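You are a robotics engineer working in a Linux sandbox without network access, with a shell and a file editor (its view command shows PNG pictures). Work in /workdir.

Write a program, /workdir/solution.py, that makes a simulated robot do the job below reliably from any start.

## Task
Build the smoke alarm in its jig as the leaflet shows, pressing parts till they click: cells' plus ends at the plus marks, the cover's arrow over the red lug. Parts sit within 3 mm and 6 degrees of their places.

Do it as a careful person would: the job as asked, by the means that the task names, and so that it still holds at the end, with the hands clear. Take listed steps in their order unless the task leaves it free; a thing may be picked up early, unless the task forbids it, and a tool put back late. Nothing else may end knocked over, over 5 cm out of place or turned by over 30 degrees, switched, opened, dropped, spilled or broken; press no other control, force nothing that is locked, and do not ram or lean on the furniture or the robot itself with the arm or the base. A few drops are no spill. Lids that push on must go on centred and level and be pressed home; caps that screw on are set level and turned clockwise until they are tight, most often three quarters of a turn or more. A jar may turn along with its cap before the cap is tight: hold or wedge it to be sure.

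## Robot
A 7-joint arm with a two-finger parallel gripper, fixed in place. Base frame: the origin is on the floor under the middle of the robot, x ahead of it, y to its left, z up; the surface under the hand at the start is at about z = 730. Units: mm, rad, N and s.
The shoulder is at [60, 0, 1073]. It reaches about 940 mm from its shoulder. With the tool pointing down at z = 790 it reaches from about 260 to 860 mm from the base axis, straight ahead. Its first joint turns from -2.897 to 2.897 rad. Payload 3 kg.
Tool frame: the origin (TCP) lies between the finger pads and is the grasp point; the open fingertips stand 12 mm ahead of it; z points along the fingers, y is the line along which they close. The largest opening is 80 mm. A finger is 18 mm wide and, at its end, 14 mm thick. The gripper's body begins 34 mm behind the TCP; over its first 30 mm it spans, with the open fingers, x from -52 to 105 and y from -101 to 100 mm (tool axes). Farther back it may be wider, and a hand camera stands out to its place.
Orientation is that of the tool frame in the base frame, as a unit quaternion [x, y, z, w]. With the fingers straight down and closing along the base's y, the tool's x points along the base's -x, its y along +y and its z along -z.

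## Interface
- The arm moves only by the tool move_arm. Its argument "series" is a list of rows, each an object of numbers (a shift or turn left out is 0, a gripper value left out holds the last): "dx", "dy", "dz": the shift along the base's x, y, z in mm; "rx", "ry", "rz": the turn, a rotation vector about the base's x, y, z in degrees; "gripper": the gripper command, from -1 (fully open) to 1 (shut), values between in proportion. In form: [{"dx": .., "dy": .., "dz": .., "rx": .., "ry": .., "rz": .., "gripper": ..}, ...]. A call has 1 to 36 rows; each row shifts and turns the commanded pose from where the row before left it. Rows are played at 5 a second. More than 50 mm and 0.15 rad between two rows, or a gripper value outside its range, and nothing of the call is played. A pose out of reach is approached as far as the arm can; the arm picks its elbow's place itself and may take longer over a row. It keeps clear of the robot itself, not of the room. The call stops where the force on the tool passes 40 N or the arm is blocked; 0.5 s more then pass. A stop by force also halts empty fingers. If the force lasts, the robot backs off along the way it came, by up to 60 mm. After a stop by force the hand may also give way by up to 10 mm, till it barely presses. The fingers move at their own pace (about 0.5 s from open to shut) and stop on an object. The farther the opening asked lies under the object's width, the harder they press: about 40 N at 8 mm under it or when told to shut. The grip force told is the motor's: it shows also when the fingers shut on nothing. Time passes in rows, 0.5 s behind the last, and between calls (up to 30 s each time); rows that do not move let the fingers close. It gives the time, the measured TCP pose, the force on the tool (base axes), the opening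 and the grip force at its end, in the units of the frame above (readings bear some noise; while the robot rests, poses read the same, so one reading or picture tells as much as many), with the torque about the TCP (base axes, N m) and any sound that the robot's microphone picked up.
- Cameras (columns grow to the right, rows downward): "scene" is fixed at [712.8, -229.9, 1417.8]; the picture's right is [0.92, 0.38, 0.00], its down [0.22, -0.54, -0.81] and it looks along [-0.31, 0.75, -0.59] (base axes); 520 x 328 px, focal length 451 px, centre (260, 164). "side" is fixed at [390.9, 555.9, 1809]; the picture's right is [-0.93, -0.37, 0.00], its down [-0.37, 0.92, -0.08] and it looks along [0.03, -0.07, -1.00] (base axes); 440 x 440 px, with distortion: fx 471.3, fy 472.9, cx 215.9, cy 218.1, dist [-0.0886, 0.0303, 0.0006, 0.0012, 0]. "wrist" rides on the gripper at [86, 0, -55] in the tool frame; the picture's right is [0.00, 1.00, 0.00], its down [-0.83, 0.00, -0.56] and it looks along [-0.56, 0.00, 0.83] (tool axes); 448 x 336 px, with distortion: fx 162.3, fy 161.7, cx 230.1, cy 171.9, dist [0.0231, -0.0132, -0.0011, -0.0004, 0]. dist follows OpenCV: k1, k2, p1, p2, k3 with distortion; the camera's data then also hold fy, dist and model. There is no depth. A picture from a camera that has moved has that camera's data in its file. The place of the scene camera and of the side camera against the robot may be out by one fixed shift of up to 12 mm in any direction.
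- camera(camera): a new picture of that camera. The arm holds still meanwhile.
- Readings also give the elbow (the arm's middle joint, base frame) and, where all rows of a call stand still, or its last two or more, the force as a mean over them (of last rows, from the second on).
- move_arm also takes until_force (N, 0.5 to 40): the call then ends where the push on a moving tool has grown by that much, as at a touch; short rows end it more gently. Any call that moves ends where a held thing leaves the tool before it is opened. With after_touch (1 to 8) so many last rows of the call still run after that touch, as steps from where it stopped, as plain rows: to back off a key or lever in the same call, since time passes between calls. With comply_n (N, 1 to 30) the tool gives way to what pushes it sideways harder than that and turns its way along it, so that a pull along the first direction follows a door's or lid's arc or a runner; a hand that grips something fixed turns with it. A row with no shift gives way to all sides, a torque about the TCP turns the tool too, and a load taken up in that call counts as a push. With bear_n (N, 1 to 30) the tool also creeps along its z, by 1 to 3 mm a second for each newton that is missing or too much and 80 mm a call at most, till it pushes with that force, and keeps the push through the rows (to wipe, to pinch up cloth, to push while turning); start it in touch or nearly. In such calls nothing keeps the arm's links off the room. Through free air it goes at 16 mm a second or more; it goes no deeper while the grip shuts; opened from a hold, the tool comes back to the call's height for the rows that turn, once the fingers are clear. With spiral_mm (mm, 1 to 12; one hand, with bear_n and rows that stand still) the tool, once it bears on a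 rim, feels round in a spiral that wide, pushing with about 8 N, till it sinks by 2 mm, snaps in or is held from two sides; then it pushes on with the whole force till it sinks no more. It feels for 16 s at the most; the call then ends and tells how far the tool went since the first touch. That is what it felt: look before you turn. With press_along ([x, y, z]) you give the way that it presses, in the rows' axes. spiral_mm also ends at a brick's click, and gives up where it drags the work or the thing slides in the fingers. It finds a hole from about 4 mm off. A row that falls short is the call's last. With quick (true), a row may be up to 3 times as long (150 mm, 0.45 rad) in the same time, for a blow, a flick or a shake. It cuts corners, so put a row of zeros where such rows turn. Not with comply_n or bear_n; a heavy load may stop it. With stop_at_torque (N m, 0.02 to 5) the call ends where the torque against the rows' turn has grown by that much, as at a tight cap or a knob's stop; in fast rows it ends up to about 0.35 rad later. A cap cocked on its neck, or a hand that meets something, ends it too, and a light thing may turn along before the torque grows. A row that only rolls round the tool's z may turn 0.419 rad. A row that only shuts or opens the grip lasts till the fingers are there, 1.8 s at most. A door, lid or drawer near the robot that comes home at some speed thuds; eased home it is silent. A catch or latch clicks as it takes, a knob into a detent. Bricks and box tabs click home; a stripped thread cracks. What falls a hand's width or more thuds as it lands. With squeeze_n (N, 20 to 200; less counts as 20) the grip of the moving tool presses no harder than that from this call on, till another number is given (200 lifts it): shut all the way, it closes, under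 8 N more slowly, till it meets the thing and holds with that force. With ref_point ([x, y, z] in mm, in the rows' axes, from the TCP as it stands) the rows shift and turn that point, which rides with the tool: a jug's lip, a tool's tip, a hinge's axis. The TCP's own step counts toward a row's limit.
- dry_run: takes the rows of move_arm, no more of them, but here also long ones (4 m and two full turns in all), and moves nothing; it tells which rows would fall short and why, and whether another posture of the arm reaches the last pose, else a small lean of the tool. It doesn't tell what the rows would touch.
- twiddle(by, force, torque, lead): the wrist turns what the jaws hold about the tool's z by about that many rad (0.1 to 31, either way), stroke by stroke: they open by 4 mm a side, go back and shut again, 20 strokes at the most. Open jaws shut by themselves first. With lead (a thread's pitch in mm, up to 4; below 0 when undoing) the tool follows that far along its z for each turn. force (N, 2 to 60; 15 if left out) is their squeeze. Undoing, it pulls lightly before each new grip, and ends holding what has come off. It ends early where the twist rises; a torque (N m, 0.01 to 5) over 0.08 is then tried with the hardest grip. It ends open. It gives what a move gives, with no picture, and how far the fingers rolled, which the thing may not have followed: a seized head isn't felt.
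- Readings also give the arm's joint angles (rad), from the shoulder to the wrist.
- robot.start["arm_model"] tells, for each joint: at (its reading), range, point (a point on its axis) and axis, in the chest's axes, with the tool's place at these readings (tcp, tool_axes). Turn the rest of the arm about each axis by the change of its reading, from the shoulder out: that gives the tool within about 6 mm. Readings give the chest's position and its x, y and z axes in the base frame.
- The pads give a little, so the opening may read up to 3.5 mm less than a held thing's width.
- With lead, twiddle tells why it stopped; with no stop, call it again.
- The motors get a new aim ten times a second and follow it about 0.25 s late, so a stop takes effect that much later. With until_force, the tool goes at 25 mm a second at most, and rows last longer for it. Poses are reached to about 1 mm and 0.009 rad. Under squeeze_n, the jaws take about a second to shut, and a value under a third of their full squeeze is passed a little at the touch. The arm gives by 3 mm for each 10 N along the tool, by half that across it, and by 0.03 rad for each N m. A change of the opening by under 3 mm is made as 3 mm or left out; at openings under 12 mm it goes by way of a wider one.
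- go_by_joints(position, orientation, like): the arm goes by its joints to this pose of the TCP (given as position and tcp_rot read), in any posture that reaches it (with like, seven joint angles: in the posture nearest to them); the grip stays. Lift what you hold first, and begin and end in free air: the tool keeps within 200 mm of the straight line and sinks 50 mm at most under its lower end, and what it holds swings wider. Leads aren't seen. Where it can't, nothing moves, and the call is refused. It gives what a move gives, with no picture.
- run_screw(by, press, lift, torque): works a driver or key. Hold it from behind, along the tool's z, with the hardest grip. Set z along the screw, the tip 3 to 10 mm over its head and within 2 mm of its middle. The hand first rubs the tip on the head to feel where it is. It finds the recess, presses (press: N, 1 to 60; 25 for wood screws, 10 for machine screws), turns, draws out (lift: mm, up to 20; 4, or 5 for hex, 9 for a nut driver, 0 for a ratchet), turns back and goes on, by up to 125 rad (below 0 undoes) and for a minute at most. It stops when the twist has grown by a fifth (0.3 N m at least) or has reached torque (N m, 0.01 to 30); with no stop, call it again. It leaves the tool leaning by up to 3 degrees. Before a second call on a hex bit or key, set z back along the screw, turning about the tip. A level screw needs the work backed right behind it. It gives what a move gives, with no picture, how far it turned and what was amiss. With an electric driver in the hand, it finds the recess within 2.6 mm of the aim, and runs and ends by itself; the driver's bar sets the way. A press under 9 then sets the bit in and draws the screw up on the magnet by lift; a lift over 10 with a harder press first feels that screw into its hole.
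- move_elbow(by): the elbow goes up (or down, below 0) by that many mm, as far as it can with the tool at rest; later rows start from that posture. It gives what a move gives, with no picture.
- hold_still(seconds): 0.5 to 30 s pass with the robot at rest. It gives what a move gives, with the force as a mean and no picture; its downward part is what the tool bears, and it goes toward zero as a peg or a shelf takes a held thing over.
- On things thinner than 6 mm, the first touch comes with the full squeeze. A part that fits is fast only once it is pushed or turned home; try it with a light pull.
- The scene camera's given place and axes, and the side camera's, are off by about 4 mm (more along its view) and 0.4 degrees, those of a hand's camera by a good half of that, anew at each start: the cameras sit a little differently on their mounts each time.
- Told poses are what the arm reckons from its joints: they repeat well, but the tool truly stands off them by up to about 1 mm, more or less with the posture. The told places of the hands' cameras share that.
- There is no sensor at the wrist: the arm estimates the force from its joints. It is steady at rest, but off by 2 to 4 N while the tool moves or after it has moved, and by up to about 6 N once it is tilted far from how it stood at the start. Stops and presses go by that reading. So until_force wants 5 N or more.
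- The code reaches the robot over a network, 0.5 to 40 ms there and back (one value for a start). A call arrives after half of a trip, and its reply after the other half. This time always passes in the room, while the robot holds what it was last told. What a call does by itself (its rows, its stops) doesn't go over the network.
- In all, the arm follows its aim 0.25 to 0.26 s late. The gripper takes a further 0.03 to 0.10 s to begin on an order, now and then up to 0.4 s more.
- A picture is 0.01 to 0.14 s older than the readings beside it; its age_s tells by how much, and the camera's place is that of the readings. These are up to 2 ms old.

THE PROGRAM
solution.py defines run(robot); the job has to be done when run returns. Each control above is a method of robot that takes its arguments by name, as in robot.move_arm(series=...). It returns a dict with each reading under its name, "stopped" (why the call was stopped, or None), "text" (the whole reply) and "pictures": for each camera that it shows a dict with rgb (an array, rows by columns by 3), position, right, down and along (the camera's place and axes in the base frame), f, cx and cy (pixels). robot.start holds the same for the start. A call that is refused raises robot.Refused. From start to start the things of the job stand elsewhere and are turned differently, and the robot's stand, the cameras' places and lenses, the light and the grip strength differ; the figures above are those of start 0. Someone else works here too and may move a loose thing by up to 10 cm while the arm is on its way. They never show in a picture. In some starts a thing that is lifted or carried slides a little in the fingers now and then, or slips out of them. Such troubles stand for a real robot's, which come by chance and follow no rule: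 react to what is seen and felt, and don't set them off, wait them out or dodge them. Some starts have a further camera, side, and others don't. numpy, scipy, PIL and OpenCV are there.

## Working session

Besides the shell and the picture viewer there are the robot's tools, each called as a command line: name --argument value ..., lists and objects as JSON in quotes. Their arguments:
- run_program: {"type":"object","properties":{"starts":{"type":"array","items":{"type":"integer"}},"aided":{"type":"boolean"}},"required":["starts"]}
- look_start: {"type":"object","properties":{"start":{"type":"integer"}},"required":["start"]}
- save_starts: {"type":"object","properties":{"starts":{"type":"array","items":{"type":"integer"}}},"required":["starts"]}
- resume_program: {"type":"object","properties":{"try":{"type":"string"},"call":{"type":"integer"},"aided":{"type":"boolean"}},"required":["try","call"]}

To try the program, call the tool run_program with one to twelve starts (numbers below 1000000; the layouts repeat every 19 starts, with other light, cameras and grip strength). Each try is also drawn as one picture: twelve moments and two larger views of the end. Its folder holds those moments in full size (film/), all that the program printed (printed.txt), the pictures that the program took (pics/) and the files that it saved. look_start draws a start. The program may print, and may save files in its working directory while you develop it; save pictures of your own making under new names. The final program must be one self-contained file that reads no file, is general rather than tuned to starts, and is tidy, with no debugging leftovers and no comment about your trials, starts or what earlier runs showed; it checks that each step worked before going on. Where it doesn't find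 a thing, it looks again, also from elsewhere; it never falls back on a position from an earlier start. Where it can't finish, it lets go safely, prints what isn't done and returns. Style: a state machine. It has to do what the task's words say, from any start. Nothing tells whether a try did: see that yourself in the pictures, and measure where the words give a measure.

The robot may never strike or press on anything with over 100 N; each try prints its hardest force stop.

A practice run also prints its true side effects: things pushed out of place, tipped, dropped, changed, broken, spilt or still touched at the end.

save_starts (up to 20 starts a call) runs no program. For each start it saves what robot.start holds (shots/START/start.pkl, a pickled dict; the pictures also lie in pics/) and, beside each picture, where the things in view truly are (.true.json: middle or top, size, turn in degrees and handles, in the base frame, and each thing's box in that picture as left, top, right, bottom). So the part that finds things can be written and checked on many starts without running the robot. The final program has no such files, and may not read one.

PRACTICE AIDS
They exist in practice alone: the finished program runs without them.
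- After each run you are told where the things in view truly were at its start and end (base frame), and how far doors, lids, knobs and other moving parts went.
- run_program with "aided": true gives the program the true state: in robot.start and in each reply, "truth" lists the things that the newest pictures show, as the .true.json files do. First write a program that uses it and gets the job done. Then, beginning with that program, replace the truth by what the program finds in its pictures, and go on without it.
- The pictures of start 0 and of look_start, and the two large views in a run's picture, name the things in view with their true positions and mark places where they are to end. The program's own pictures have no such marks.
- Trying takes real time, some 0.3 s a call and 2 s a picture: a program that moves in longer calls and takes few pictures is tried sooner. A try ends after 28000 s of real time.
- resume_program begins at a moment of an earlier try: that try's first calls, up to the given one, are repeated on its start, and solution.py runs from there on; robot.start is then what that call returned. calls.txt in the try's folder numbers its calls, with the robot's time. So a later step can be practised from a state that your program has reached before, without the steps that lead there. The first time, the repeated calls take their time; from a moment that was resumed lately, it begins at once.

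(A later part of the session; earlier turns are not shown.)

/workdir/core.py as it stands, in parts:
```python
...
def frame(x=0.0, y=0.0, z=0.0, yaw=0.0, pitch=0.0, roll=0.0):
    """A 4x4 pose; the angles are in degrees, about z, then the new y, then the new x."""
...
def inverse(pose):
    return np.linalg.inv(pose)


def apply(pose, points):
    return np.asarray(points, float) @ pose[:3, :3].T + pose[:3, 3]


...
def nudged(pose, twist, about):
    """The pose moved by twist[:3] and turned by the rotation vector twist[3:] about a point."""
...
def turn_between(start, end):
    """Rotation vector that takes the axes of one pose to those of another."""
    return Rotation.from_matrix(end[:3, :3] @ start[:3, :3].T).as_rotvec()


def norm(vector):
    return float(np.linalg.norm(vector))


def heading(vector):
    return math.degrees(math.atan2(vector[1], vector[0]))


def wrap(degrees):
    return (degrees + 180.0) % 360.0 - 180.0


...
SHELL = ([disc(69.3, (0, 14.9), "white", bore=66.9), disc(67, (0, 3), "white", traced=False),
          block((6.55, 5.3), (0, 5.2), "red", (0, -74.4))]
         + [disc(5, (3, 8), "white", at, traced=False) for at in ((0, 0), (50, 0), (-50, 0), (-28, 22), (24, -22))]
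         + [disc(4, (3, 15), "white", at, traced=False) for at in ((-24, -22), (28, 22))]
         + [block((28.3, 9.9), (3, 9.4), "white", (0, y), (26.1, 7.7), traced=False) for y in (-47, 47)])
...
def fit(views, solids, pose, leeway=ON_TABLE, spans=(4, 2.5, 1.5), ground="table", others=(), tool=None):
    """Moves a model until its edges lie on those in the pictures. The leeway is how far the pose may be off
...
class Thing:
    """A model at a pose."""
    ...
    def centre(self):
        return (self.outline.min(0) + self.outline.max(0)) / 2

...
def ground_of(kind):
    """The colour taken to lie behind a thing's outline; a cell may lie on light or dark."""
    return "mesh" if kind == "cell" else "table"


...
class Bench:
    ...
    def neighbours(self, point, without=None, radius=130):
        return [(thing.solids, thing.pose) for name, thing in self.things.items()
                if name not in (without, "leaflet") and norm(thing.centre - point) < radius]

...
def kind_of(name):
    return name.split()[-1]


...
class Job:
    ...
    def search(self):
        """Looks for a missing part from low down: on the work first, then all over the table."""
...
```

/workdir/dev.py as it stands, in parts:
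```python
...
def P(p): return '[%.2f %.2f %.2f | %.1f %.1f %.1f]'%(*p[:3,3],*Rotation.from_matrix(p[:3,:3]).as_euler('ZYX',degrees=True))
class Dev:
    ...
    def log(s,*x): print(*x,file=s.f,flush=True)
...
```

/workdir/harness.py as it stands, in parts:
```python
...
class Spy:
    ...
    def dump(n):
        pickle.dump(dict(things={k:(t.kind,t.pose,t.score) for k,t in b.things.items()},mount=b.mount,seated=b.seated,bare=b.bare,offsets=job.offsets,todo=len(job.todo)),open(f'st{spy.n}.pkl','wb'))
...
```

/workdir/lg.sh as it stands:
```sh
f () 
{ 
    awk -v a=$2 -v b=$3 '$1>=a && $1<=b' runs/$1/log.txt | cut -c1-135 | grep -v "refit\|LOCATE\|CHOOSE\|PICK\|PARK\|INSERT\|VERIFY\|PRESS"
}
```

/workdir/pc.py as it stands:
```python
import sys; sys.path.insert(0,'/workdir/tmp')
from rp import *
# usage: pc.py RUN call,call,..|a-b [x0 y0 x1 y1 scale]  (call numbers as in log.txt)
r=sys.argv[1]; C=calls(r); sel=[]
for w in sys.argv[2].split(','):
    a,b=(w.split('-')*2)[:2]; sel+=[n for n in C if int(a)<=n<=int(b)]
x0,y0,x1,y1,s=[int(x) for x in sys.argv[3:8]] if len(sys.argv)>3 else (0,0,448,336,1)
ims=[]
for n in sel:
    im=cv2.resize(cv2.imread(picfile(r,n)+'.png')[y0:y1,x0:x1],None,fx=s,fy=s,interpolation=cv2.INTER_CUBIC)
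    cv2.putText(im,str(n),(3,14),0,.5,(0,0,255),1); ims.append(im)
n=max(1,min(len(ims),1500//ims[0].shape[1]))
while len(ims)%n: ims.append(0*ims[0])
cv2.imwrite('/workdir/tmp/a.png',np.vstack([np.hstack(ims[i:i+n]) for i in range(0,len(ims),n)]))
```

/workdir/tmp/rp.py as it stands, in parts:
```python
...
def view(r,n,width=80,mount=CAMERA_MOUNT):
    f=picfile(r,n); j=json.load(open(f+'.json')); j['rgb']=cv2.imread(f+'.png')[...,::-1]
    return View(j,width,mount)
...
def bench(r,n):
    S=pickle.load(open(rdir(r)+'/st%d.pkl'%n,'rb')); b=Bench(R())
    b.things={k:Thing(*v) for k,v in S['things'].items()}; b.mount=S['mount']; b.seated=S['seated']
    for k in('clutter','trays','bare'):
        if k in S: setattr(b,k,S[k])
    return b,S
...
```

```bash
cd /workdir && . ./lg.sh; f 028_start48 581 640 | head -40; echo ...;  f 028_start48 725 791; echo; f 028_start50 502 545 | head -20
```

```text
581    verify radio 0.76 [-0.03 -0.14 0.93 | 0.2 1.3 0.0] truth d[ 1.   0.4 -0.7] yaw 136.0 tilt 0 z[750.0, 770.0]
581 >> radio: seated
585    [123.08 613.08 730.30 | 6.8 0.0 0.0] 0.90 truth d[ 0.9  0.9 -0.3] yaw -94.0 tilt 0 z[730.0, 746.0]
585    lean None w 24.5
593    moved False 0.87 0.92 truth d[ 0.9  0.9 -0.3] yaw -94.0 tilt 0 z[730.0, 746.0]
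594    feel False z 749.0 dz -20.2 F [ 2. -0.  0.]
597    hand 0.84 [-0.1  1.  -0.3] [-0.1  0.4 -0.2] w 23.3 truth d[ 0.7  0.3 -0.6] yaw -94.0 tilt 1 z[730.0, 746.0]
600    hand 0.89 [ 0.2  0.3 -0.2] [-0.5  0.6 -0. ] w 23.3 truth d[ 0.7  0.5 -0.8] yaw -130.0 tilt 0 z[765.0, 781.0]
607    feel True z 769.9 dz 1.4 F [1. 0. 1.]
613     heard snap F [-1.2, -3.4, 20.2]
614    pushed 21 dz 0.1
622    verify horn 0.91 [0.24 0.15 -0.19 | 15.0 -0.3 0.1] truth d[0.6 0.9 0.2] yaw -131.0 tilt 0 z[750.0, 766.0]
622 >> horn: seated
626    [427.61 313.66 730.30 | 1.8 0.0 0.0] 0.75 truth d[ 0.4  0.3 -0.5] yaw -137.0 tilt 0 z[730.0, 757.0]
626    lean None w 44.6
634    moved False 0.79 0.60 truth d[ 0.4  0.3 -0.5] yaw -137.0 tilt 0 z[730.0, 757.0]
635    feel False z 755.1 dz -13.4 F [ 2. -1. -0.]
638    hand 0.50 [-0.3  0.5 -0.1] [ 0.1 -0.6 -0. ] w 42.7 truth d[0.2 0.1 0.4] yaw -137.0 tilt 0 z[730.0, 757.0]
...
728    feel True z 785.4 dz 11.5 F [ 1.  0. -0.]
732    feel True z 785.2 dz 11.3 F [ 2. -1.  2.]
732 >> screen: it does not go into its seat
732 RECOVER screen t888 p142 q3 0.2
735    hand 0.56 [-0.5  0.   0.1] [ 0.1 -1.3 -0. ] w 42.5 truth d[ 0.9  0.2 -0.1] yaw -142.0 tilt 2 z[754.0, 783.0]
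736    feel False z 757.7 dz -16.2 F [ 1. -0.  0.]
737    feel True z 755.6 dz -18.3 F [2. 0. 1.]
749    [473.17 338.51 730.30 | 0.6 -0.0 0.0] 0.71 truth d[ 0.9  0.5 -0.6] yaw -142.0 tilt 0 z[730.0, 757.0]
749    lean None w 44.6
753    moved False 0.82 0.63 truth d[ 0.9  0.5 -0.6] yaw -142.0 tilt 0 z[730.0, 757.0]
754    feel False z 755.3 dz -18.6 F [ 0. -1. -1.]
757    hand 0.57 [-0.3  0.6  0.1] [ 0.1 -0.3 -0.1] w 43.3 truth d[0.5 0.3 0.5] yaw -142.0 tilt 0 z[730.0, 757.0]
760    hand 0.53 [-0.7 -0.1 -0.8] [ 0.3 -1.7 -0. ] w 43.3 truth d[ 1.2 -0.4 -1.3] yaw -126.0 tilt 0 z[771.0, 798.0]
767    feel True z 785.5 dz 11.3 F [ 1. -0.  0.]
769    feel True z 785.7 dz 11.5 F [ 1. -2.  0.]
773    feel True z 774.8 dz 0.6 F [ 1. -1.  0.]
780    feel True z 788.7 dz 0.0 F [ 1. -1.  2.]
785    pushed 20 dz 0.0
791    verify screen 0.76 [0.82 1.18 2.48 | 60.0 -1.0 0.5] truth d[ 0.6  0.5 -2.7] yaw -126.0 tilt 0 z[750.0, 777.0]
791 >> screen: seated

502    verify radio 0.71 [0.50 0.20 3.54 | 179.1 1.1 -0.5] truth d[ 1.3  0.6 -3.1] yaw 134.0 tilt 0 z[750.0, 770.0]
502 >> radio: seated
506    [203.80 411.17 730.10 | -0.4 0.0 0.0] 0.88 truth d[ 1.3 -0.2 -0.1] yaw -60.0 tilt 0 z[730.0, 746.0]
506    lean None w 24.5
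510    moved False 0.83 0.94 truth d[ 1.3 -0.2 -0.1] yaw -60.0 tilt 0 z[730.0, 746.0]
511    feel False z 749.1 dz -32.4 F [-1.  0.  3.]
514    hand 0.88 [-0.2  0.7 -0.3] [-0.2  0.5 -0. ] w 23.4 truth d[ 1.2  0.1 -0.5] yaw -60.0 tilt 1 z[730.0, 746.0]
517    hand 0.84 [ 0.3  0.1 -0.1] [-0.2  0.9  0. ] w 23.4 truth d[ 1.1 -0.4 -0.1] yaw -90.0 tilt 1 z[764.0, 781.0]
524    feel True z 769.7 dz 1.4 F [-0. -2.  1.]
528     heard snap F [-0.8, -4.3, 16.9]
529    pushed 21 dz 0.2
537    verify horn 0.83 [0.30 -0.17 0.63 | 15.0 -0.1 0.4] truth d[ 0.5 -0.  -0.5] yaw -90.0 tilt 0 z[750.0, 766.0]
537 >> horn: seated
541    [410.06 232.03 730.10 | -1.3 0.0 0.0] 0.70 truth d[ 1.  -0.  -0.3] yaw 25.0 tilt 0 z[730.0, 757.0]
541    lean None w 44.6
```

```bash
cd /workdir && . ./lg.sh; f 028_start48 638 733 | awk '{print $1,$2,$3,$4,$5,$6,$7,$8,$9,$10,$11,$12,$13,$14,$15,$16,$17,$18}' | head -8;  f 028_start48 638 733 | grep feel | awk '{printf "%s ",$7}'; echo; grep "refit" runs/028_start48/log.txt | awk '$1>400 && $1<800' | cut -c1-100; echo; f 028_start50 545 710 | grep -v feel;  f 028_start50 545 710 | grep feel | awk '{printf "%s ",$7}'; python3 pc.py 028_start48 638,641,735,757,760 124 110 344 290 2
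```

```text
638 hand 0.50 [-0.3 0.5 -0.1] [ 0.1 -0.6 -0. ] w 42.7 truth d[0.2 0.1 0.4] yaw
641 hand 0.54 [-0.6 -0. -0.7] [ 0.2 -1.4 -0. ] w 42.7 truth d[ 1.1 0.4 -0.9]
645 feel True z 785.5 dz 11.6 F [ 2. -0. 1.]      
648 feel True z 785.5 dz 11.6 F [1. 0. 0.]       
652 feel True z 785.5 dz 11.6 F [ 1. -0. -0.]      
656 feel True z 785.2 dz 11.3 F [ 1. -0. 1.]      
660 feel True z 785.4 dz 11.5 F [ 1. -0. -0.]      
664 feel True z 785.3 dz 11.4 F [2. 0. 0.]       
11.6 11.6 11.6 11.3 11.5 11.4 11.6 11.4 11.4 11.5 11.3 11.5 11.5 11.3 11.4 11.4 11.6 11.5 11.3 11.3 11.5 11.6 11.4 11.5 11.3 
423    refit shell 0.94 [-0.07 -1.71 0.00 | -0.3 0.0 0.0] 
423    refit board 0.81 [0.52 0.34 0.00 | 0.0 0.0 -0.0] 
423    refit chamber 0.66 [-0.19 0.08 0.00 | 0.1 0.0 0.0] 
516    refit shell 0.92 [-0.13 -1.26 0.00 | -0.1 0.0 0.0] 
516    refit board 0.79 [0.27 -0.11 0.00 | 1.2 0.0 0.0] 
516    refit chamber 0.60 [-0.16 0.20 0.00 | -0.0 0.0 -0.0] 
581    refit shell 0.92 [0.05 -1.72 0.00 | -0.1 0.0 0.0] 
581    refit board 0.85 [0.35 -0.41 0.00 | 0.4 0.0 -0.0] 
581    refit chamber 0.67 [-0.10 -0.03 0.00 | -0.1 0.0 0.0] 
622    refit shell 0.93 [-0.05 -1.82 0.00 | 0.6 0.0 0.0] 
622    refit board 0.75 [0.14 -0.29 0.00 | 0.7 0.0 0.0] 
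622    refit chamber 0.67 [0.15 0.18 0.00 | 0.3 0.0 0.0] 
745    refit shell 0.90 [-0.47 0.44 0.00 | 0.9 0.0 0.0] 
745    refit chamber 0.60 [-0.75 1.12 0.00 | 0.1 0.0 0.0] 
791    refit shell 0.89 [-0.84 0.35 0.00 | 1.0 0.0 0.0] 
791    refit chamber 0.57 [-1.45 1.08 0.00 | -0.2 0.0 0.0] 
791    refit screen 0.56 [0.78 1.13 0.00 | 60.0 0.0 0.0] 

549    moved False 0.76 0.53 truth d[ 1.  -0.  -0.3] yaw 25.0 tilt 0 z[730.0, 757.0]
553    hand 0.41 [-0.2  0.5 -0.3] [-0.2 -0.  -0.1] w 42.8 truth d[ 0.6 -0.4  0.4] yaw 25.0 tilt 0 z[730.0, 757.0]
556    hand 0.48 [-0.9 -0.1 -0.6] [ 0.2 -2.1 -0. ] w 42.8 truth d[ 1.4 -0.5 -0.5] yaw 56.0 tilt 0 z[770.0, 797.0]
650 >> screen: it does not go into its seat
650 RECOVER screen t799 p122 q3 0.4
653    hand 0.52 [-0.5  0.2  0.2] [-0.3 -1.2 -0. ] w 42.5 truth d[ 1.  -0.8  0.3] yaw 42.0 tilt 2 z[754.0, 783.0]
667    [456.81 381.27 730.10 | 10.7 -0.0 0.0] 0.70 truth d[ 1.2 -0.3 -0.4] yaw 43.0 tilt 0 z[730.0, 757.0]
667    lean None w 44.6
671    moved False 0.82 0.61 truth d[ 1.2 -0.3 -0.4] yaw 43.0 tilt 0 z[730.0, 757.0]
675    hand 0.59 [-0.4  0.5  0. ] [ 0.1 -0.3 -0.1] w 42.5 truth d[ 0.2 -0.7  0.7] yaw 42.0 tilt 0 z[730.0, 757.0]
678    hand 0.45 [-0.8 -0.3 -0.8] [ 0.9 -1.8  0. ] w 42.5 truth d[ 0.5 -0.9 -0.8] yaw 61.0 tilt 0 z[771.0, 798.0]
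704    pushed 20 dz 0.3
710    verify screen 0.80 [-0.42 0.49 2.40 | 75.0 -1.4 0.3] truth d[ 0.5 -0.3 -2.4] yaw 61.0 tilt 0 z[750.0, 777.0]
710 >> screen: seated
-13.8 11.5 11.3 11.3 11.3 11.3 11.2 11.4 11.3 11.5 11.0 11.4 11.3 11.2 11.0 11.2 11.0 11.0 11.3 11.0 11.4 11.2 11.3 11.2 11.0 11.0 -14.8 -18.5 -18.5 11.7 11.6 0.9 0.3 
```

View /workdir/tmp/a.png

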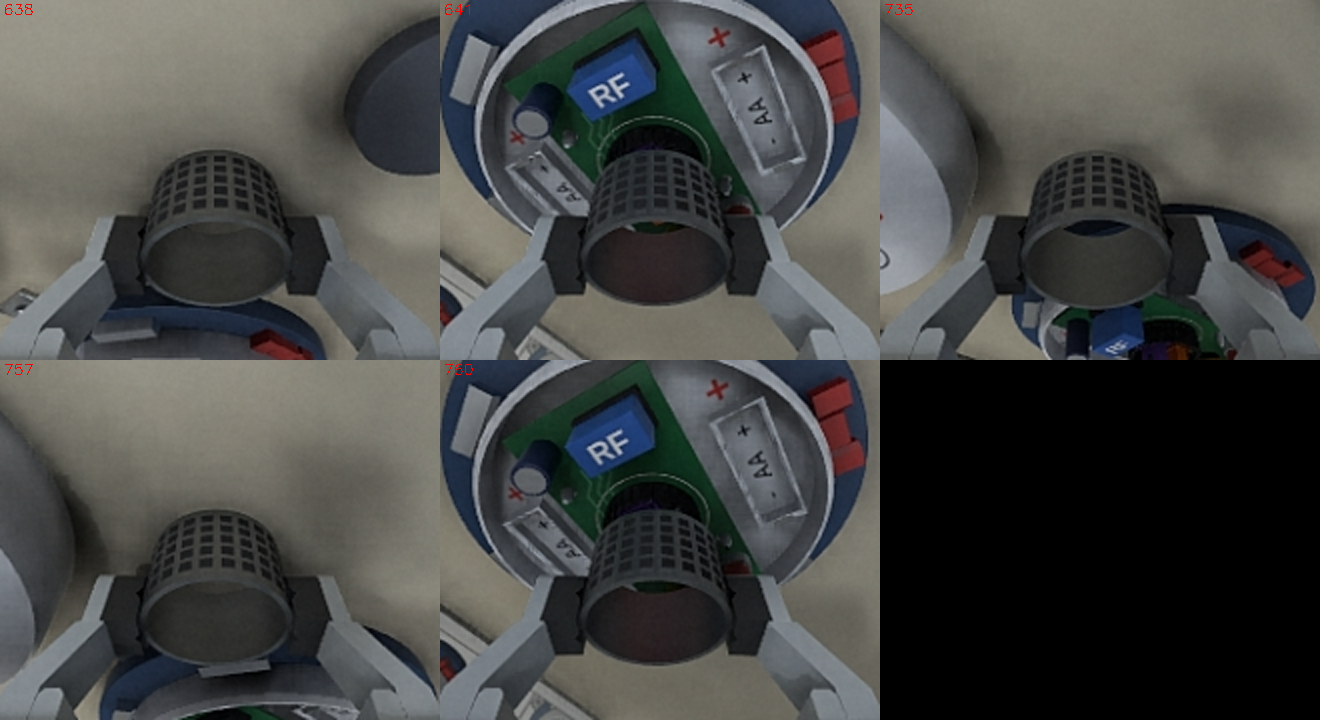

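```bash
cd /workdir && . ./lg.sh; f 028_start47 135 152; f 028_start47 655 690 | head -12; python3 pc.py 028_start47 147,150,668,671,770 124 110 344 290 2
```

```text
136    [25.59 580.83 730.00 | -129.7 0.0 0.0] 0.80 truth d[ 0.4  0.2 -0.4] yaw -130.0 tilt 0 z[730.0, 749.0]
136    lean None w 12.6
143    moved False 0.74 0.92 truth d[ 0.4  0.2 -0.4] yaw -130.0 tilt 0 z[730.0, 749.0]
144    feel False z 750.4 dz -7.9 F [ 1. -1. -1.]
147    hand 0.95 [-0.3 -0.5 -0.2] [-0.3  0.  -0.1] w 11.5 truth d[ 0.4 -1.3 -0.6] yaw -130.0 tilt 0 z[730.0, 749.0]
150    hand 0.21 [0.3 0.2 0.5] [-0.5  1.5 -0.2] w 11.5 truth d[ 1.1  1.1 -1.4] yaw -47.0 tilt 4 z[763.0, 786.0]
659    [268.17 656.88 730.00 | 88.3 0.0 -0.0] 0.90 truth d[ 0.8 -0.9  0.2] yaw -92.0 tilt 0 z[730.0, 750.0]
659    lean None w 12.6
664    moved False 0.84 0.92 truth d[ 0.8 -0.9  0.2] yaw -92.0 tilt 0 z[730.0, 750.0]
665    feel False z 750.1 dz -33.4 F [2. 1. 0.]
668    hand 0.89 [-0.3 -0.3 -0.6] [ 0.  -0.4 -0.3] w 12.2 truth d[ 1.  -0.3 -0.4] yaw -92.0 tilt 0 z[730.0, 750.0]
671    hand 0.06 [0. 0. 0.] [-0.   0.1  0. ] w 11.9 truth d[ 0.9 -1.6 -7.5] yaw 134.0 tilt 2 z[758.0, 779.0]
675    feel True z 780.9 dz 12.0 F [ 1. -0.  2.]
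678    feel True z 779.3 dz 10.4 F [ 2. -1. -0.]
681    feel True z 777.5 dz 8.6 F [2. 0. 0.]
685    feel True z 777.4 dz 8.5 F [-0.  2.  1.]
689    feel True z 777.4 dz 8.5 F [ 0.  1. -0.]
```

View /workdir/tmp/a.png

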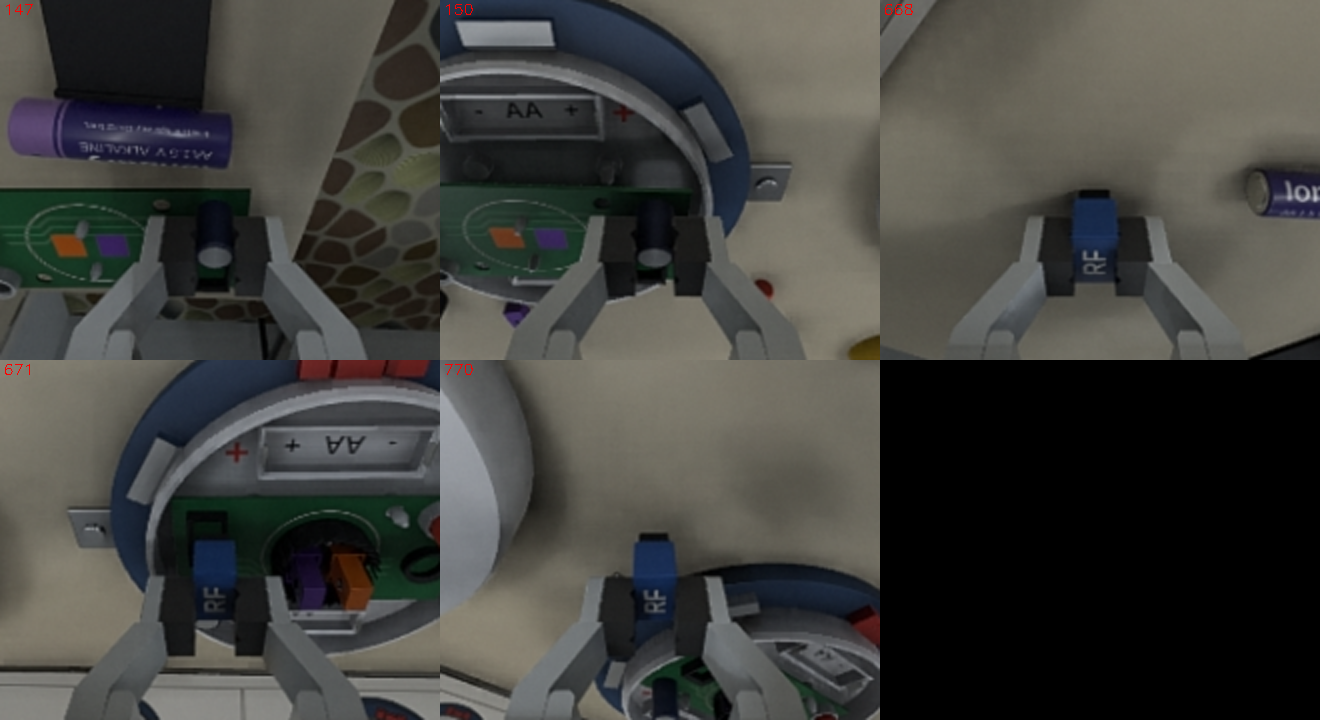

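```bash
cd /workdir && cat > tmp/hands.py <<'EOF'
from rp import *
import os
def cases(pref=('027','028')):
    out=[]
    for D in sorted(sum((glob.glob('/workdir/runs/%s*'%p) for p in pref),[])):
        r=D.split('/')[-1]; st=None; pose=None; cur=None; state=''
        for l in open(D+'/log.txt'):
            w=l.split()
            if len(w)<2 or not w[0].isdigit(): continue
            n=int(w[0])
            if w[1].isupper() and w[1]!='STOP':
                state=w[1]; subj=' '.join(w[2:-4])
                if state=='LOCATE': st=n
            elif state=='LOCATE' and w[1][0]=='[':
                pose=frame(*[float(x) for x in re.findall(r'-?\d+\.\d+',l.split(']')[0])])
            elif w[1]=='hand':
                wd=float(re.search(r' w (\S+)',l).group(1)); tr=l.split('truth')[1].strip() if 'truth' in l else ''
                if state=='PICK': cur=dict(r=r,st=st,name=subj,pose=pose,pick=n,w=wd,tr=tr,later=[]); out.append(cur)
                elif cur: cur['later'].append((n,state,wd,float(w[2]),tr))
    return out
EOF
cat > tmp/t20.py <<'EOF'
from hands import *
for c in cases():
    if c['name']!='shell': continue
    b,S=bench(c['r'],c['st']); v=view(c['r'],c['pick'],c['w'],b.mount); p=c['pose']
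    loc=apply(inverse(p),v.tool[:3,3]); ang=heading(loc); ty=wrap(heading((inverse(p)@v.tool)[:3,1])-ang)
    R=[]
    for yaw in (0,-3,3,-6,6):
        g=nudged(p,np.r_[0,0,0,0,0,math.radians(yaw)],v.tool[:3,3])
        R.append(fit([v],SHELL,g,(1,1,.7,1,1,3),(4,2.5,1.5),'table',b.neighbours(p[:3,3],'shell'),v.tool))
    q,s=max(R,key=lambda x:x[1]); loc2=apply(inverse(q),v.tool[:3,3])
    print(c['r'],c['pick'],'grip at %.1f ty %.1f'%(ang,ty),'turned %.1f'%wrap(heading(q[:3,0])-heading(p[:3,0])),'after: at %.1f r %.1f axis %.1f'%(heading(loc2),norm(loc2[:2]),heading((inverse(q)@v.tool)[:3,1])),'scores',[round(x[1],2) for x in R],'truth yaw-fit %.1f'%wrap(float(c['tr'].split('yaw')[1].split()[0])-heading(q[:3,0])))
EOF
cd tmp && OMP_NUM_THREADS=1 python3 t20.py; head -c 600 ../runs/028_start43/log.txt
```

```text
027_start39 53 grip at 32.6 ty 179.7 turned 1.3 after: at 32.7 r 68.1 axis -149.0 scores [0.89, 0.51, 0.88, 0.64, 0.43] truth yaw-fit -0.0
027_start40 85 grip at 148.4 ty -0.3 turned -2.0 after: at 148.3 r 67.8 axis 150.0 scores [0.89, 0.89, 0.53, 0.5, 0.66] truth yaw-fit -0.6
027_start41 49 grip at -147.9 ty 0.1 turned 1.3 after: at -148.1 r 68.6 axis -149.1 scores [0.8, 0.47, 0.8, 0.34, 0.52] truth yaw-fit 0.3
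027_start42 55 grip at -31.9 ty 179.8 turned -1.1 after: at -32.2 r 68.1 axis 149.0 scores [0.77, 0.77, 0.39, 0.46, 0.37] truth yaw-fit -0.2
028_start43 53 grip at -32.4 ty -179.7 turned -0.8 after: at -32.6 r 68.6 axis 148.7 scores [0.7, 0.34, 0.52, 0.4, 0.13] truth yaw-fit -0.9
028_start44 55 grip at 31.5 ty -179.5 turned 2.5 after: at 31.5 r 67.8 axis -150.5 scores [0.73, 0.34, 0.76, 0.43, 0.44] truth yaw-fit -0.2
028_start44 88 grip at 30.9 ty -178.7 turned 3.3 after: at 30.9 r 67.2 axis -151.2 scores [0.85, 0.49, 0.95, 0.66, 0.6] truth yaw-fit 0.1
028_start44 121 grip at 31.6 ty -179.7 turned 2.2 after: at 31.6 r 67.4 axis -150.3 scores [0.92, 0.55, 0.93, 0.61, 0.88] truth yaw-fit -0.0
028_start45 53 grip at -147.2 ty -0.9 turned 0.3 after: at -147.5 r 67.9 axis -148.4 scores [0.78, 0.51, 0.55, 0.43, 0.49] truth yaw-fit -0.2
028_start46 53 grip at 31.1 ty -179.0 turned 2.9 after: at 31.0 r 67.5 axis -150.8 scores [0.85, 0.6, 0.91, 0.66, 0.87] truth yaw-fit -0.9
028_start47 51 grip at -31.3 ty 178.9 turned -2.6 after: at -31.4 r 68.5 axis 150.1 scores [0.72, 0.73, 0.39, 0.43, 0.24] truth yaw-fit -0.3
028_start47 96 grip at 32.5 ty 179.5 turned 1.1 after: at 32.6 r 67.3 axis -149.2 scores [0.92, 0.58, 0.91, 0.64, 0.91] truth yaw-fit -0.2
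028_start48 53 grip at -31.9 ty -0.4 turned -2.3 after: at -31.8 r 68.0 axis -30.0 scores [0.88, 0.89, 0.68, 0.52, 0.67] truth yaw-fit 0.1
028_start49 53 grip at 30.9 ty -178.9 turned 3.1 after: at 30.9 r 67.7 axis -151.1 scores [0.41, 0.48, 0.72, 0.47, 0.51] truth yaw-fit -0.0
028_start49 85 grip at 31.7 ty -179.9 turned 1.7 after: at 31.8 r 67.3 axis -149.9 scores [0.89, 0.47, 0.87, 0.55, 0.89] truth yaw-fit -0.2
028_start50 51 grip at -147.7 ty -0.5 turned 0.2 after: at -147.3 r 68.8 axis -148.3 scores [0.79, 0.54, 0.51, 0.43, 0.58] truth yaw-fit 0.6
0 PREPARE shell t0 p0 q3 0.0
18    feel True z 752.1 dz 752.1 F [ 0. -1. -2.]
19 SURVEY shell t28 p8 q3 0.6
35    second cell 0.59 missing []
35 LOCATE shell t47 p16 q3 0.6
41    [317.72 695.64 729.90 | 26.7 0.0 0.0] 0.95 truth d[ 2.3 -2.2  0.6] yaw 26.0 tilt 0 z[730.0, 746.0]
41 CHOOSE shell t67 p19 q3 0.1
41    lean None w 3.0
41 PICK shell t67 p19 q3 0.1
49    moved False 0.94 0.64 truth d[ 2.3 -2.2  0.6] yaw 26.0 tilt 0 z[730.0, 746.0]
50    feel False z 748.9 dz 748.9 F [-1. -1. -1.]
53    hand 0.71 [-1.2 -0.5 -0.3] [-0.2 -0.5  0.9] w 3.3 truth d[ 3.  -2.1  0.4] yaw 25.0 tilt 0 z[730.0, 7
```

```bash
cd /workdir && cat > tmp/t21.py <<'EOF'
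from hands import *
import time
def F(b,name,v,p,lee,spans): 
    k=kind_of(name); return fit([v],MODELS[k],p,lee,spans,ground_of(k),b.neighbours(p[:3,3],name),v.tool)
SL=[frame(z=z,pitch=pitch,roll=roll) for z,pitch,roll in [(z,p,0) for z in (0,3,6,9) for p in (0,-7,7)]+[(0,0,4),(0,0,-4)]]
out=[]
for c in cases():
    if not c['later']: continue
    b,S=bench(c['r'],c['st']); name=c['name']; k=kind_of(name)
    b.things.pop(name,None)
    v=view(c['r'],c['pick'],c['w'],b.mount); p=c['pose']
    q,s0=max((F(b,name,v,v.tool@frame(yaw=y)@inverse(v.tool)@p,(.5,1.5,.7,1,1,2.5),(4,2.5,1.5)) for y in (0,-3,3)),key=lambda x:x[1])
    held=inverse(v.tool)@q
    n,state,wd,old,tr=c['later'][0]
    v=view(c['r'],n,wd,b.mount)
    kept=F(b,name,v,v.tool@held,(.05,.05,.05,.05,.05,.05),(1.5,))[1]
    t=time.time(); R=[F(b,name,v,v.tool@sl@held,(.5,.3,2,3,4,1),(4,2.5,1.5)) for sl in SL]; t=time.time()-t
    i=int(np.argmax([x[1] for x in R])); q2,s=R[i]; h2=inverse(v.tool)@q2
    ch=np.linalg.norm(Thing(k,h2).outline-Thing(k,held).outline,axis=1).max(); D=h2@inverse(held)
    line='%s %d %-9s %s s0 %.2f kept %.2f first %.2f best %.2f (%d) ch %.1f d%s rot%s t%.1f | %s'%(c['r'][-2:],n,name[:9],state[:3],s0,kept,R[0][1],s,i,ch,np.round(D[:3,3],1),np.round(np.degrees(turn_between(held,h2)),1),t,tr[:48])
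    out.append((k,s0,kept,s,ch,line))
pickle.dump(out,open('t21.pkl','wb'))
for k,s0,kept,s,ch,line in out:
    if ch>1.3 and s>kept+.08 or kept<.6*s0: print(line)
for k in MODELS:
    A=np.array([o[1:5] for o in out if o[0]==k])
    if len(A): print(k,len(A),'s0',np.percentile(A[:,0],(0,50)).round(2),'kept',np.percentile(A[:,1],(10,50)).round(2))
EOF
cd tmp && time OMP_NUM_THREADS=1 python3 t21.py
```

```text
39 261 receiver  PAR s0 0.88 kept 0.66 first 0.67 best 0.81 (2) ch 3.1 d[ 0.1 -0.  -0.1] rot[-0.3  7.6  0. ] t0.1 | d[-1.2  0.3  0.6] yaw -4.0 tilt 8 z[755.0, 775.0
40 226 emitter   PAR s0 0.67 kept 0.64 first 0.69 best 0.98 (2) ch 3.2 d[0.1 0.  0.2] rot[ 1.   7.5 -0. ] t0.1 | d[-0.2 -0.9  0.1] yaw 141.0 tilt 6 z[754.0, 774.
40 286 receiver  PAR s0 0.56 kept 0.68 first 0.82 best 0.83 (2) ch 2.2 d[-0.1 -0.  -1.5] rot[1.4 6.  0. ] t0.1 | d[-0.5  0.1 -0. ] yaw -88.0 tilt 90 z[754.0, 763
40 311 receiver  PAR s0 0.00 kept 0.59 first 0.60 best 0.90 (2) ch 3.1 d[ 0.1 -0.  -0.4] rot[0.1 7.5 0. ] t0.1 | d[-1.5 -1.   0.3] yaw 97.0 tilt 7 z[755.0, 775.0
40 565 screen    INS s0 0.39 kept 0.29 first 0.42 best 0.42 (0) ch 1.5 d[ 0.1  0.  -0.1] rot[ 0.8 -2.4  0. ] t0.4 | d[-0.3  0.3 -0. ] yaw -174.0 tilt 0 z[770.0, 798
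40 680 first cel INS s0 0.75 kept 0.48 first 0.74 best 0.75 (2) ch 2.1 d[-0.   0.   0.2] rot[-0.5  7.   0. ] t0.3 | d[ 0.5 -1.3  0.2] yaw -43.0 tilt 2 z[760.0, 776.
40 739 second ce INS s0 0.56 kept 0.41 first 0.63 best 0.66 (1) ch 2.2 d[-0.  -0.1  0.4] rot[-1.1 -6.8  0.3] t0.3 | d[-1.4  0.2 -1.5] yaw -45.0 tilt 0 z[762.0, 777.
41 326 receiver  PAR s0 0.92 kept 0.89 first 0.97 best 0.97 (2) ch 1.6 d[-0.  -0.  -1.2] rot[0.2 4.5 0. ] t0.2 | d[ 0.9 -0.5 -0.5] yaw -158.0 tilt 91 z[754.0, 76
41 370 receiver  PAR s0 0.98 kept 0.49 first 0.50 best 0.67 (12) ch 1.1 d[ 0.  -0.   0.1] rot[ 2.6 -0.1  0.1] t0.2 | d[-0.2 -0.8  0.6] yaw 52.0 tilt 7 z[755.0, 775.0
41 548 radio     PAR s0 0.09 kept 0.74 first 1.00 best 1.00 (12) ch 1.3 d[ 0.  -0.   0.5] rot[ 2.9 -0.2  0.1] t0.2 | d[ 0.4 -1.1  0.9] yaw 123.0 tilt 7 z[755.0, 777.
41 648 screen    INS s0 0.46 kept 0.40 first 0.52 best 0.52 (0) ch 1.3 d[ 0.1  0.  -0.5] rot[ 0.3 -1.7  0. ] t0.4 | d[-0.2 -0.2 -1. ] yaw -87.0 tilt 1 z[770.0, 798.
41 729 first cel INS s0 0.79 kept 0.77 first 0.90 best 0.90 (1) ch 1.7 d[0.1 0.1 0.3] rot[-0.1 -6.2  0. ] t0.3 | d[ 2.1 -2.3 -1. ] yaw -46.0 tilt 2 z[761.0, 777.
41 795 second ce INS s0 0.82 kept 0.45 first 0.65 best 0.69 (2) ch 2.7 d[0.1 0.  0. ] rot[ 1.   8.4 -0.1] t0.3 | d[ 2.  -1.9  0.1] yaw -46.0 tilt 0 z[762.0, 776.
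42 94 board     INS s0 0.89 kept 0.36 first 0.69 best 0.69 (2) ch 7.4 d[-0.1 -0.1 -1.2] rot[1.6 3.4 2.1] t0.3 | d[-1.8 -2.3 -2.4] yaw 132.0 tilt 2 z[762.0, 786.
43 234 emitter   PAR s0 0.90 kept 0.58 first 0.61 best 0.99 (2) ch 3.1 d[0.1 0.  0.3] rot[ 0.3  7.3 -0. ] t0.1 | d[-0.8 -0.4  0.2] yaw 26.0 tilt 7 z[754.0, 774.0
43 371 receiver  PAR s0 0.82 kept 0.67 first 0.68 best 0.81 (2) ch 3.1 d[0.1 0.  0. ] rot[0.1 7.7 0. ] t0.1 | d[ 0.5 -0.9  0.5] yaw 135.0 tilt 7 z[754.0, 774.
43 429 pipe      PAR s0 0.65 kept 0.71 first 0.92 best 0.99 (2) ch 2.6 d[-0.   0.  -1.3] rot[-0.6  6.1 -0. ] t0.1 | d[-1.1 -0.7 -0.9] yaw -53.0 tilt 7 z[754.0, 778.
44 285 emitter   PAR s0 0.82 kept 0.65 first 0.67 best 0.98 (2) ch 3.0 d[0.1 0.  0.1] rot[0.  7.4 0. ] t0.2 | d[ 0.1 -0.3  1.4] yaw 84.0 tilt 6 z[756.0, 776.0
44 342 receiver  PAR s0 0.83 kept 0.33 first 0.36 best 0.39 (1) ch 2.5 d[0.  0.  0.8] rot[-0.6 -6.4  0. ] t0.1 | d[ 0.8  1.3 -0.8] yaw -99.0 tilt 7 z[754.0, 774.
44 367 receiver  INS s0 0.74 kept 0.75 first 0.73 best 0.89 (2) ch 2.3 d[-0.  -0.  -0.2] rot[ 0.3  6.5 -0. ] t0.2 | d[ 0.6 -0.1 -0.1] yaw -89.0 tilt 0 z[769.0, 788.
44 405 pipe      PAR s0 0.73 kept 0.77 first 0.88 best 0.91 (13) ch 1.4 d[ 0.1 -0.  -0.5] rot[-3.5  0.7 -0. ] t0.2 | d[0.3 1.4 0.7] yaw -71.0 tilt 7 z[755.0, 779.0]
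45 186 emitter   PAR s0 0.69 kept 0.62 first 0.64 best 0.96 (2) ch 3.1 d[ 0.1 -0.  -0. ] rot[-0.1  7.5  0. ] t0.1 | d[2.2 0.3 1.3] yaw 138.0 tilt 7 z[755.0, 775.0]
45 264 receiver  PAR s0 0.65 kept 0.66 first 0.66 best 0.88 (5) ch 2.7 d[-0.1 -0.  -0.2] rot[ 0.2  7.5 -0. ] t0.1 | d[2.3 1.2 0.9] yaw -169.0 tilt 7 z[755.0, 775.0]
45 284 receiver  INS s0 0.65 kept 0.82 first 0.90 best 0.96 (5) ch 2.3 d[-0.1 -0.1 -0.1] rot[1.1 6.8 0. ] t0.2 | d[1.6 0.5 0.8] yaw -44.0 tilt 0 z[769.0, 788.0]
46 56 shell     INS s0 0.91 kept 0.87 first 0.97 best 0.97 (0) ch 1.7 d[ 0.  -0.2 -1.5] rot[ 0.5  0.2 -0.3] t0.2 | d[-3.8 -3.7 -0.3] yaw -44.0 tilt 0 z[758.0, 775.
47 54 shell     INS s0 0.73 kept 0.36 first 0.68 best 0.68 (0) ch 1.1 d[-0.  -0.2  0.9] rot[-0.8 -0.2 -0.1] t0.2 | d[-2.1 -4.8  0. ] yaw -49.0 tilt 1 z[757.0, 775.
47 150 board     INS s0 0.95 kept 0.17 first 0.66 best 0.67 (2) ch 5.8 d[ 0.1 -0.1 -0.6] rot[-0.5  4.   1.6] t0.3 | d[ 1.1  1.1 -1.4] yaw -47.0 tilt 4 z[763.0, 786.
47 414 emitter   PAR s0 0.89 kept 0.58 first 0.67 best 0.97 (2) ch 3.2 d[0.1 0.  0.2] rot[ 0.2  7.6 -0. ] t0.2 | d[ 1.2 -1.3  0.6] yaw -77.0 tilt 7 z[755.0, 775.
47 472 receiver  PAR s0 0.93 kept 0.85 first 0.97 best 0.97 (2) ch 1.9 d[ 0.  -0.   0.3] rot[ 0.9  6.3 -0.1] t0.2 | d[ 0.3 -0.2 -0.4] yaw 23.0 tilt 89 z[754.0, 762.
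47 624 radio     PAR s0 0.95 kept 0.17 first 0.77 best 0.80 (2) ch 1.6 d[ 0.4 -0.   1.5] rot[-0.1  0.9 -0. ] t0.2 | d[ 0.3 -1.  -0.3] yaw -10.0 tilt 89 z[752.0, 766
47 671 radio     INS s0 0.90 kept 0.11 first 0.08 best 0.73 (6) ch 7.9 d[ 0.3 -0.   7.6] rot[ 0.3  1.5 -0. ] t0.3 | d[ 0.9 -1.6 -7.5] yaw 134.0 tilt 2 z[758.0, 779.
48 203 emitter   PAR s0 0.86 kept 0.66 first 0.68 best 0.99 (2) ch 3.0 d[ 0.  -0.  -0.1] rot[-0.8  7.4  0. ] t0.2 | d[-0.   2.   0.1] yaw -49.0 tilt 7 z[756.0, 775.
48 382 receiver  PAR s0 0.88 kept 0.72 first 0.73 best 0.80 (2) ch 2.9 d[0. 0. 0.] rot[ 0.5  7.3 -0. ] t0.2 | d[ 0.2 -1.   0.2] yaw 82.0 tilt 7 z[755.0, 775.0
48 641 screen    INS s0 0.51 kept 0.41 first 0.55 best 0.55 (0) ch 1.3 d[ 0.1  0.  -0.7] rot[ 0.2 -1.3 -0. ] t0.5 | d[ 1.1  0.4 -0.9] yaw -121.0 tilt 1 z[770.0, 798
48 760 screen    INS s0 0.58 kept 0.40 first 0.53 best 0.53 (0) ch 1.7 d[ 0.1  0.  -0.8] rot[ 0.1 -1.7 -0. ] t0.5 | d[ 1.2 -0.4 -1.3] yaw -126.0 tilt 0 z[771.0, 798
48 852 first cel INS s0 0.85 kept 0.68 first 0.73 best 0.79 (1) ch 1.8 d[ 0.1 -0.1  0.2] rot[-0.8 -5.9  0.3] t0.3 | d[ 1.5 -0.4  0.1] yaw -44.0 tilt 1 z[761.0, 776.
49 88 shell     INS s0 0.90 kept 0.72 first 0.96 best 0.96 (0) ch 1.5 d[ 0.1 -0.2 -0.7] rot[ 0.3  0.1 -0.5] t0.2 | d[-3.  -2.5 -1.1] yaw -44.0 tilt 0 z[757.0, 773.
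50 197 emitter   PAR s0 0.78 kept 0.62 first 0.63 best 0.93 (2) ch 3.2 d[ 0.1  0.  -0.2] rot[ 0.4  7.8 -0. ] t0.2 | d[ 2.2 -0.6  0.7] yaw 165.0 tilt 7 z[755.0, 775.
50 285 receiver  PAR s0 0.81 kept 0.68 first 0.66 best 0.81 (2) ch 3.1 d[ 0.1 -0.   0. ] rot[-0.7  7.7  0. ] t0.2 | d[1.8 0.1 0.3] yaw 160.0 tilt 7 z[755.0, 775.0]
50 556 screen    INS s0 0.41 kept 0.32 first 0.49 best 0.49 (0) ch 1.7 d[ 0.1  0.  -0.4] rot[ 0.4 -2.4 -0. ] t0.5 | d[ 1.4 -0.5 -0.5] yaw 56.0 tilt 0 z[770.0, 797.0
50 770 first cel INS s0 0.82 kept 0.59 first 0.80 best 0.83 (5) ch 1.7 d[-0.2 -0.   0.1] rot[-0.7  5.6  0.2] t0.3 | d[ 0.8 -0.6  0.8] yaw -45.0 tilt 0 z[763.0, 777.
shell 16 s0 [0.72 0.85] kept [0.62 0.77]
board 16 s0 [0.62 0.84] kept [0.49 0.68]
chamber 10 s0 [0.65 0.71] kept [0.57 0.61]
cover 3 s0 [0.91 0.92] kept [0.84 0.89]
emitter 32 s0 [0.67 0.91] kept [0.62 0.85]
receiver 33 s0 [0.   0.85] kept [0.56 0.82]
horn 4 s0 [0.83 0.86] kept [0.78 0.82]
pipe 16 s0 [0.44 0.94] kept [0.72 0.96]
radio 14 s0 [0.09 0.91] kept [0.32 0.83]
screen 6 s0 [0.39 0.48] kept [0.31 0.39]
lid 4 s0 [0.82 0.97] kept [0.96 0.98]
cell 7 s0 [0.56 0.79] kept [0.44 0.59]
button 3 s0 [0.68 0.83] kept [0.45 0.58]
cap 3 s0 [0.95 0.99] kept [0.94 0.94]
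real	0m51.764s
user	0m51.294s
sys	0m0.168s
```

```bash
cd /workdir
cat > solution.py <<'EOF'
def run(robot):
    print(robot.start['position'])
    r=robot.move_arm(series=[{"dz":0}]*3, bear_n=8, spiral_mm=3)
    print(r['text']); print({k:v for k,v in r.items() if k not in('text','pictures','truth')})
EOF
```

```text
(no output)
```

resume_program --try "028_start48" --call 645

```text
start 48: the program ran to its end; ended at 806 s after 1 calls; force stops 0; side effects: sa screen is still touched; picture: runs/029_start48/film.png
truly, at the start (base frame, mm): alarm shell middle [315.0, 628.0, 738.0], turned -132.0 degrees; green circuit board middle [202.0, 562.0, 750.0], turned -45.0 degrees; insect screen middle [428.0, 314.0, 743.0], turned -137.0 degrees; black sensor chamber middle [69.0, 564.0, 735.0], turned 71.0 degrees; orange emitter middle [454.0, 224.0, 734.0], turned -3.0 degrees; purple receiver middle [332.0, 354.0, 734.0], turned 161.0 degrees; brass horn middle [124.0, 614.0, 738.0], turned -94.0 degrees; blue radio module middle [277.0, 377.0, 736.0], turned 93.0 degrees; red light pipe middle [191.0, 470.0, 736.0], turned 104.0 degrees; grey chamber lid middle [371.0, 268.0, 736.0], turned 74.0 degrees; purple cell middle [138.0, 528.0, 745.0], turned 12.0 degrees; purple cell middle [271.0, 445.0, 737.0], turned -106.0 degrees; alarm cover middle [594.0, 320.0, 752.0], turned -47.0 degrees; teal test button middle [494.0, 139.0, 736.0], turned -102.0 degrees; yellow dust cap middle [588.0, 108.0, 744.0], turned -83.0 degrees; leaflet middle [629.0, 624.0, 863.0], turned -47.0 degrees
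truly, at the end (base frame, mm): alarm shell middle [441.0, 457.0, 748.0], turned -44.0 degrees; green circuit board middle [444.0, 460.0, 757.0], turned -44.0 degrees; insect screen middle [443.0, 461.0, 763.0], turned -121.0 degrees; black sensor chamber middle [444.0, 460.0, 755.0], turned -44.0 degrees; orange emitter middle [438.0, 466.0, 761.0], turned -44.0 degrees; purple receiver middle [449.0, 455.0, 761.0], turned 137.0 degrees; brass horn middle [415.0, 493.0, 758.0], turned -131.0 degrees; blue radio module middle [468.0, 421.0, 760.0], turned 137.0 degrees; red light pipe middle [401.0, 473.0, 761.0], turned 33.0 degrees; grey chamber lid middle [371.0, 268.0, 736.0], turned 74.0 degrees; purple cell middle [138.0, 528.0, 745.0], turned 12.0 degrees; purple cell middle [271.0, 445.0, 737.0], turned -106.0 degrees; alarm cover middle [594.0, 320.0, 752.0], turned -47.0 degrees; teal test button middle [494.0, 139.0, 736.0], turned -102.0 degrees; yellow dust cap middle [588.0, 108.0, 744.0], turned -83.0 degrees; leaflet middle [629.0, 624.0, 863.0], turned -47.0 degrees
[444.4, 458.1, 785.6]
time: 805.6
position: [443.0, 460.7, 774.3]
tcp_rot: [0.796, -0.604, 0.02, 0.016]
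ft_force: [1.9, -1.4, 0.4]
mean force: [2.61, -1.07, 6.46]
ft_torque: [0.06, 0.24, 0.35]
width: 42.5
finger_force: 37.8
joint angles: [0.73, 0.651, 0.148, 1.974, -0.246, 0.565, -0.784]
elbow: [243.0, 180.0, 1275.0]
joints allow a turn about the tool's z of: [3.665, -3.316]
the tool went since the first touch: [-1.4, 2.8, -11.1]
chest position: [-0.1, 0.1, 1073.1]
chest axes: [[1.0, 0.0, 0.0], [0.0, 1.0, 0.0], [0.0, 0.0, 1.0]]
stopped in row 3: it sank and bears again, or is held from two sides; the commanded pose is now the measured one
{'stopped': 'stopped in row 3: it sank and bears again, or is held from two sides; the commanded pose is now the measured one', 'time': 805.6, 'position': [443.0, 460.7, 774.3], 'tcp_rot': [0.796, -0.604, 0.02, 0.016], 'ft_force': [1.9, -1.4, 0.4], 'mean force': [2.61, -1.07, 6.46], 'ft_torque': [0.06, 0.24, 0.35], 'width': 42.5, 'finger_force': 37.8, 'joint angles': [0.73, 0.651, 0.148, 1.974, -0.246, 0.565, -0.784], 'elbow': [243.0, 180.0, 1275.0], "joints allow a turn about the tool's z of": [3.665, -3.316], 'the tool went since the first touch': [-1.4, 2.8, -11.1], 'chest position': [-0.1, 0.1, 1073.1], 'chest axes': [[1.0, 0.0, 0.0], [0.0, 1.0, 0.0], [0.0, 0.0, 1.0]], 'stopped in row 3': 'it sank and bears again, or is held from two sides; the commanded pose is now the measured one'}
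```

```bash
cd /workdir/tmp && cat > t22.py <<'EOF'
from rp import *
for n in (581,622,737,791):
    try: b,S=bench('028_start48',n)
    except Exception as e: print(n,'no'); continue
    print(n,'jig',P(b.jig))
    for k in ('shell','board','chamber','horn','radio','screen'):
        if k in b.seated: print('  ',k,b.things[k].centre.round(1))
EOF
python3 t22.py; ls ../runs/028_start48/st[67]*; . ../lg.sh; cd ..; grep -n "verify horn\|verify radio" runs/028_start48/log.txt;  python3 pc.py 028_start48 617-622,641,740-745 100 40 360 260 2
```

```text
581 jig [444.94 459.05 730.30 | -45.0 0.0 0.0]
   shell [443.8 457.8 747.8]
   board [443.7 457.3 757.7]
   chamber [443.6 457.3 754.6]
   radio [467.9 417.9 759.8]
622 jig [444.94 459.05 730.30 | -45.0 0.0 0.0]
   shell [443.6 457.8 747.8]
   board [443.5 457.5 757.7]
   chamber [443.8 457.5 754.6]
   horn [415.2 490.2 758. ]
   radio [468.4 418.6 759.8]
737 no
791 jig [444.94 459.05 730.30 | -45.0 0.0 0.0]
   shell [444.6 459.9 747.8]
   board [444.5 459.6 757.7]
   chamber [444.2 461.4 754.6]
   horn [415.9 492.  758. ]
   radio [469.6 420.8 759.8]
   screen [445.5 461.6 763.2]
../runs/028_start48/st622.pkl
../runs/028_start48/st70.pkl
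../runs/028_start48/st740.pkl
../runs/028_start48/st791.pkl
268:581    verify radio 0.76 [-0.03 -0.14 0.93 | 0.2 1.3 0.0] truth d[ 1.   0.4 -0.7] yaw 136.0 tilt 0 z[750.0, 770.0]
287:622    verify horn 0.91 [0.24 0.15 -0.19 | 15.0 -0.3 0.1] truth d[0.6 0.9 0.2] yaw -131.0 tilt 0 z[750.0, 766.0]
```

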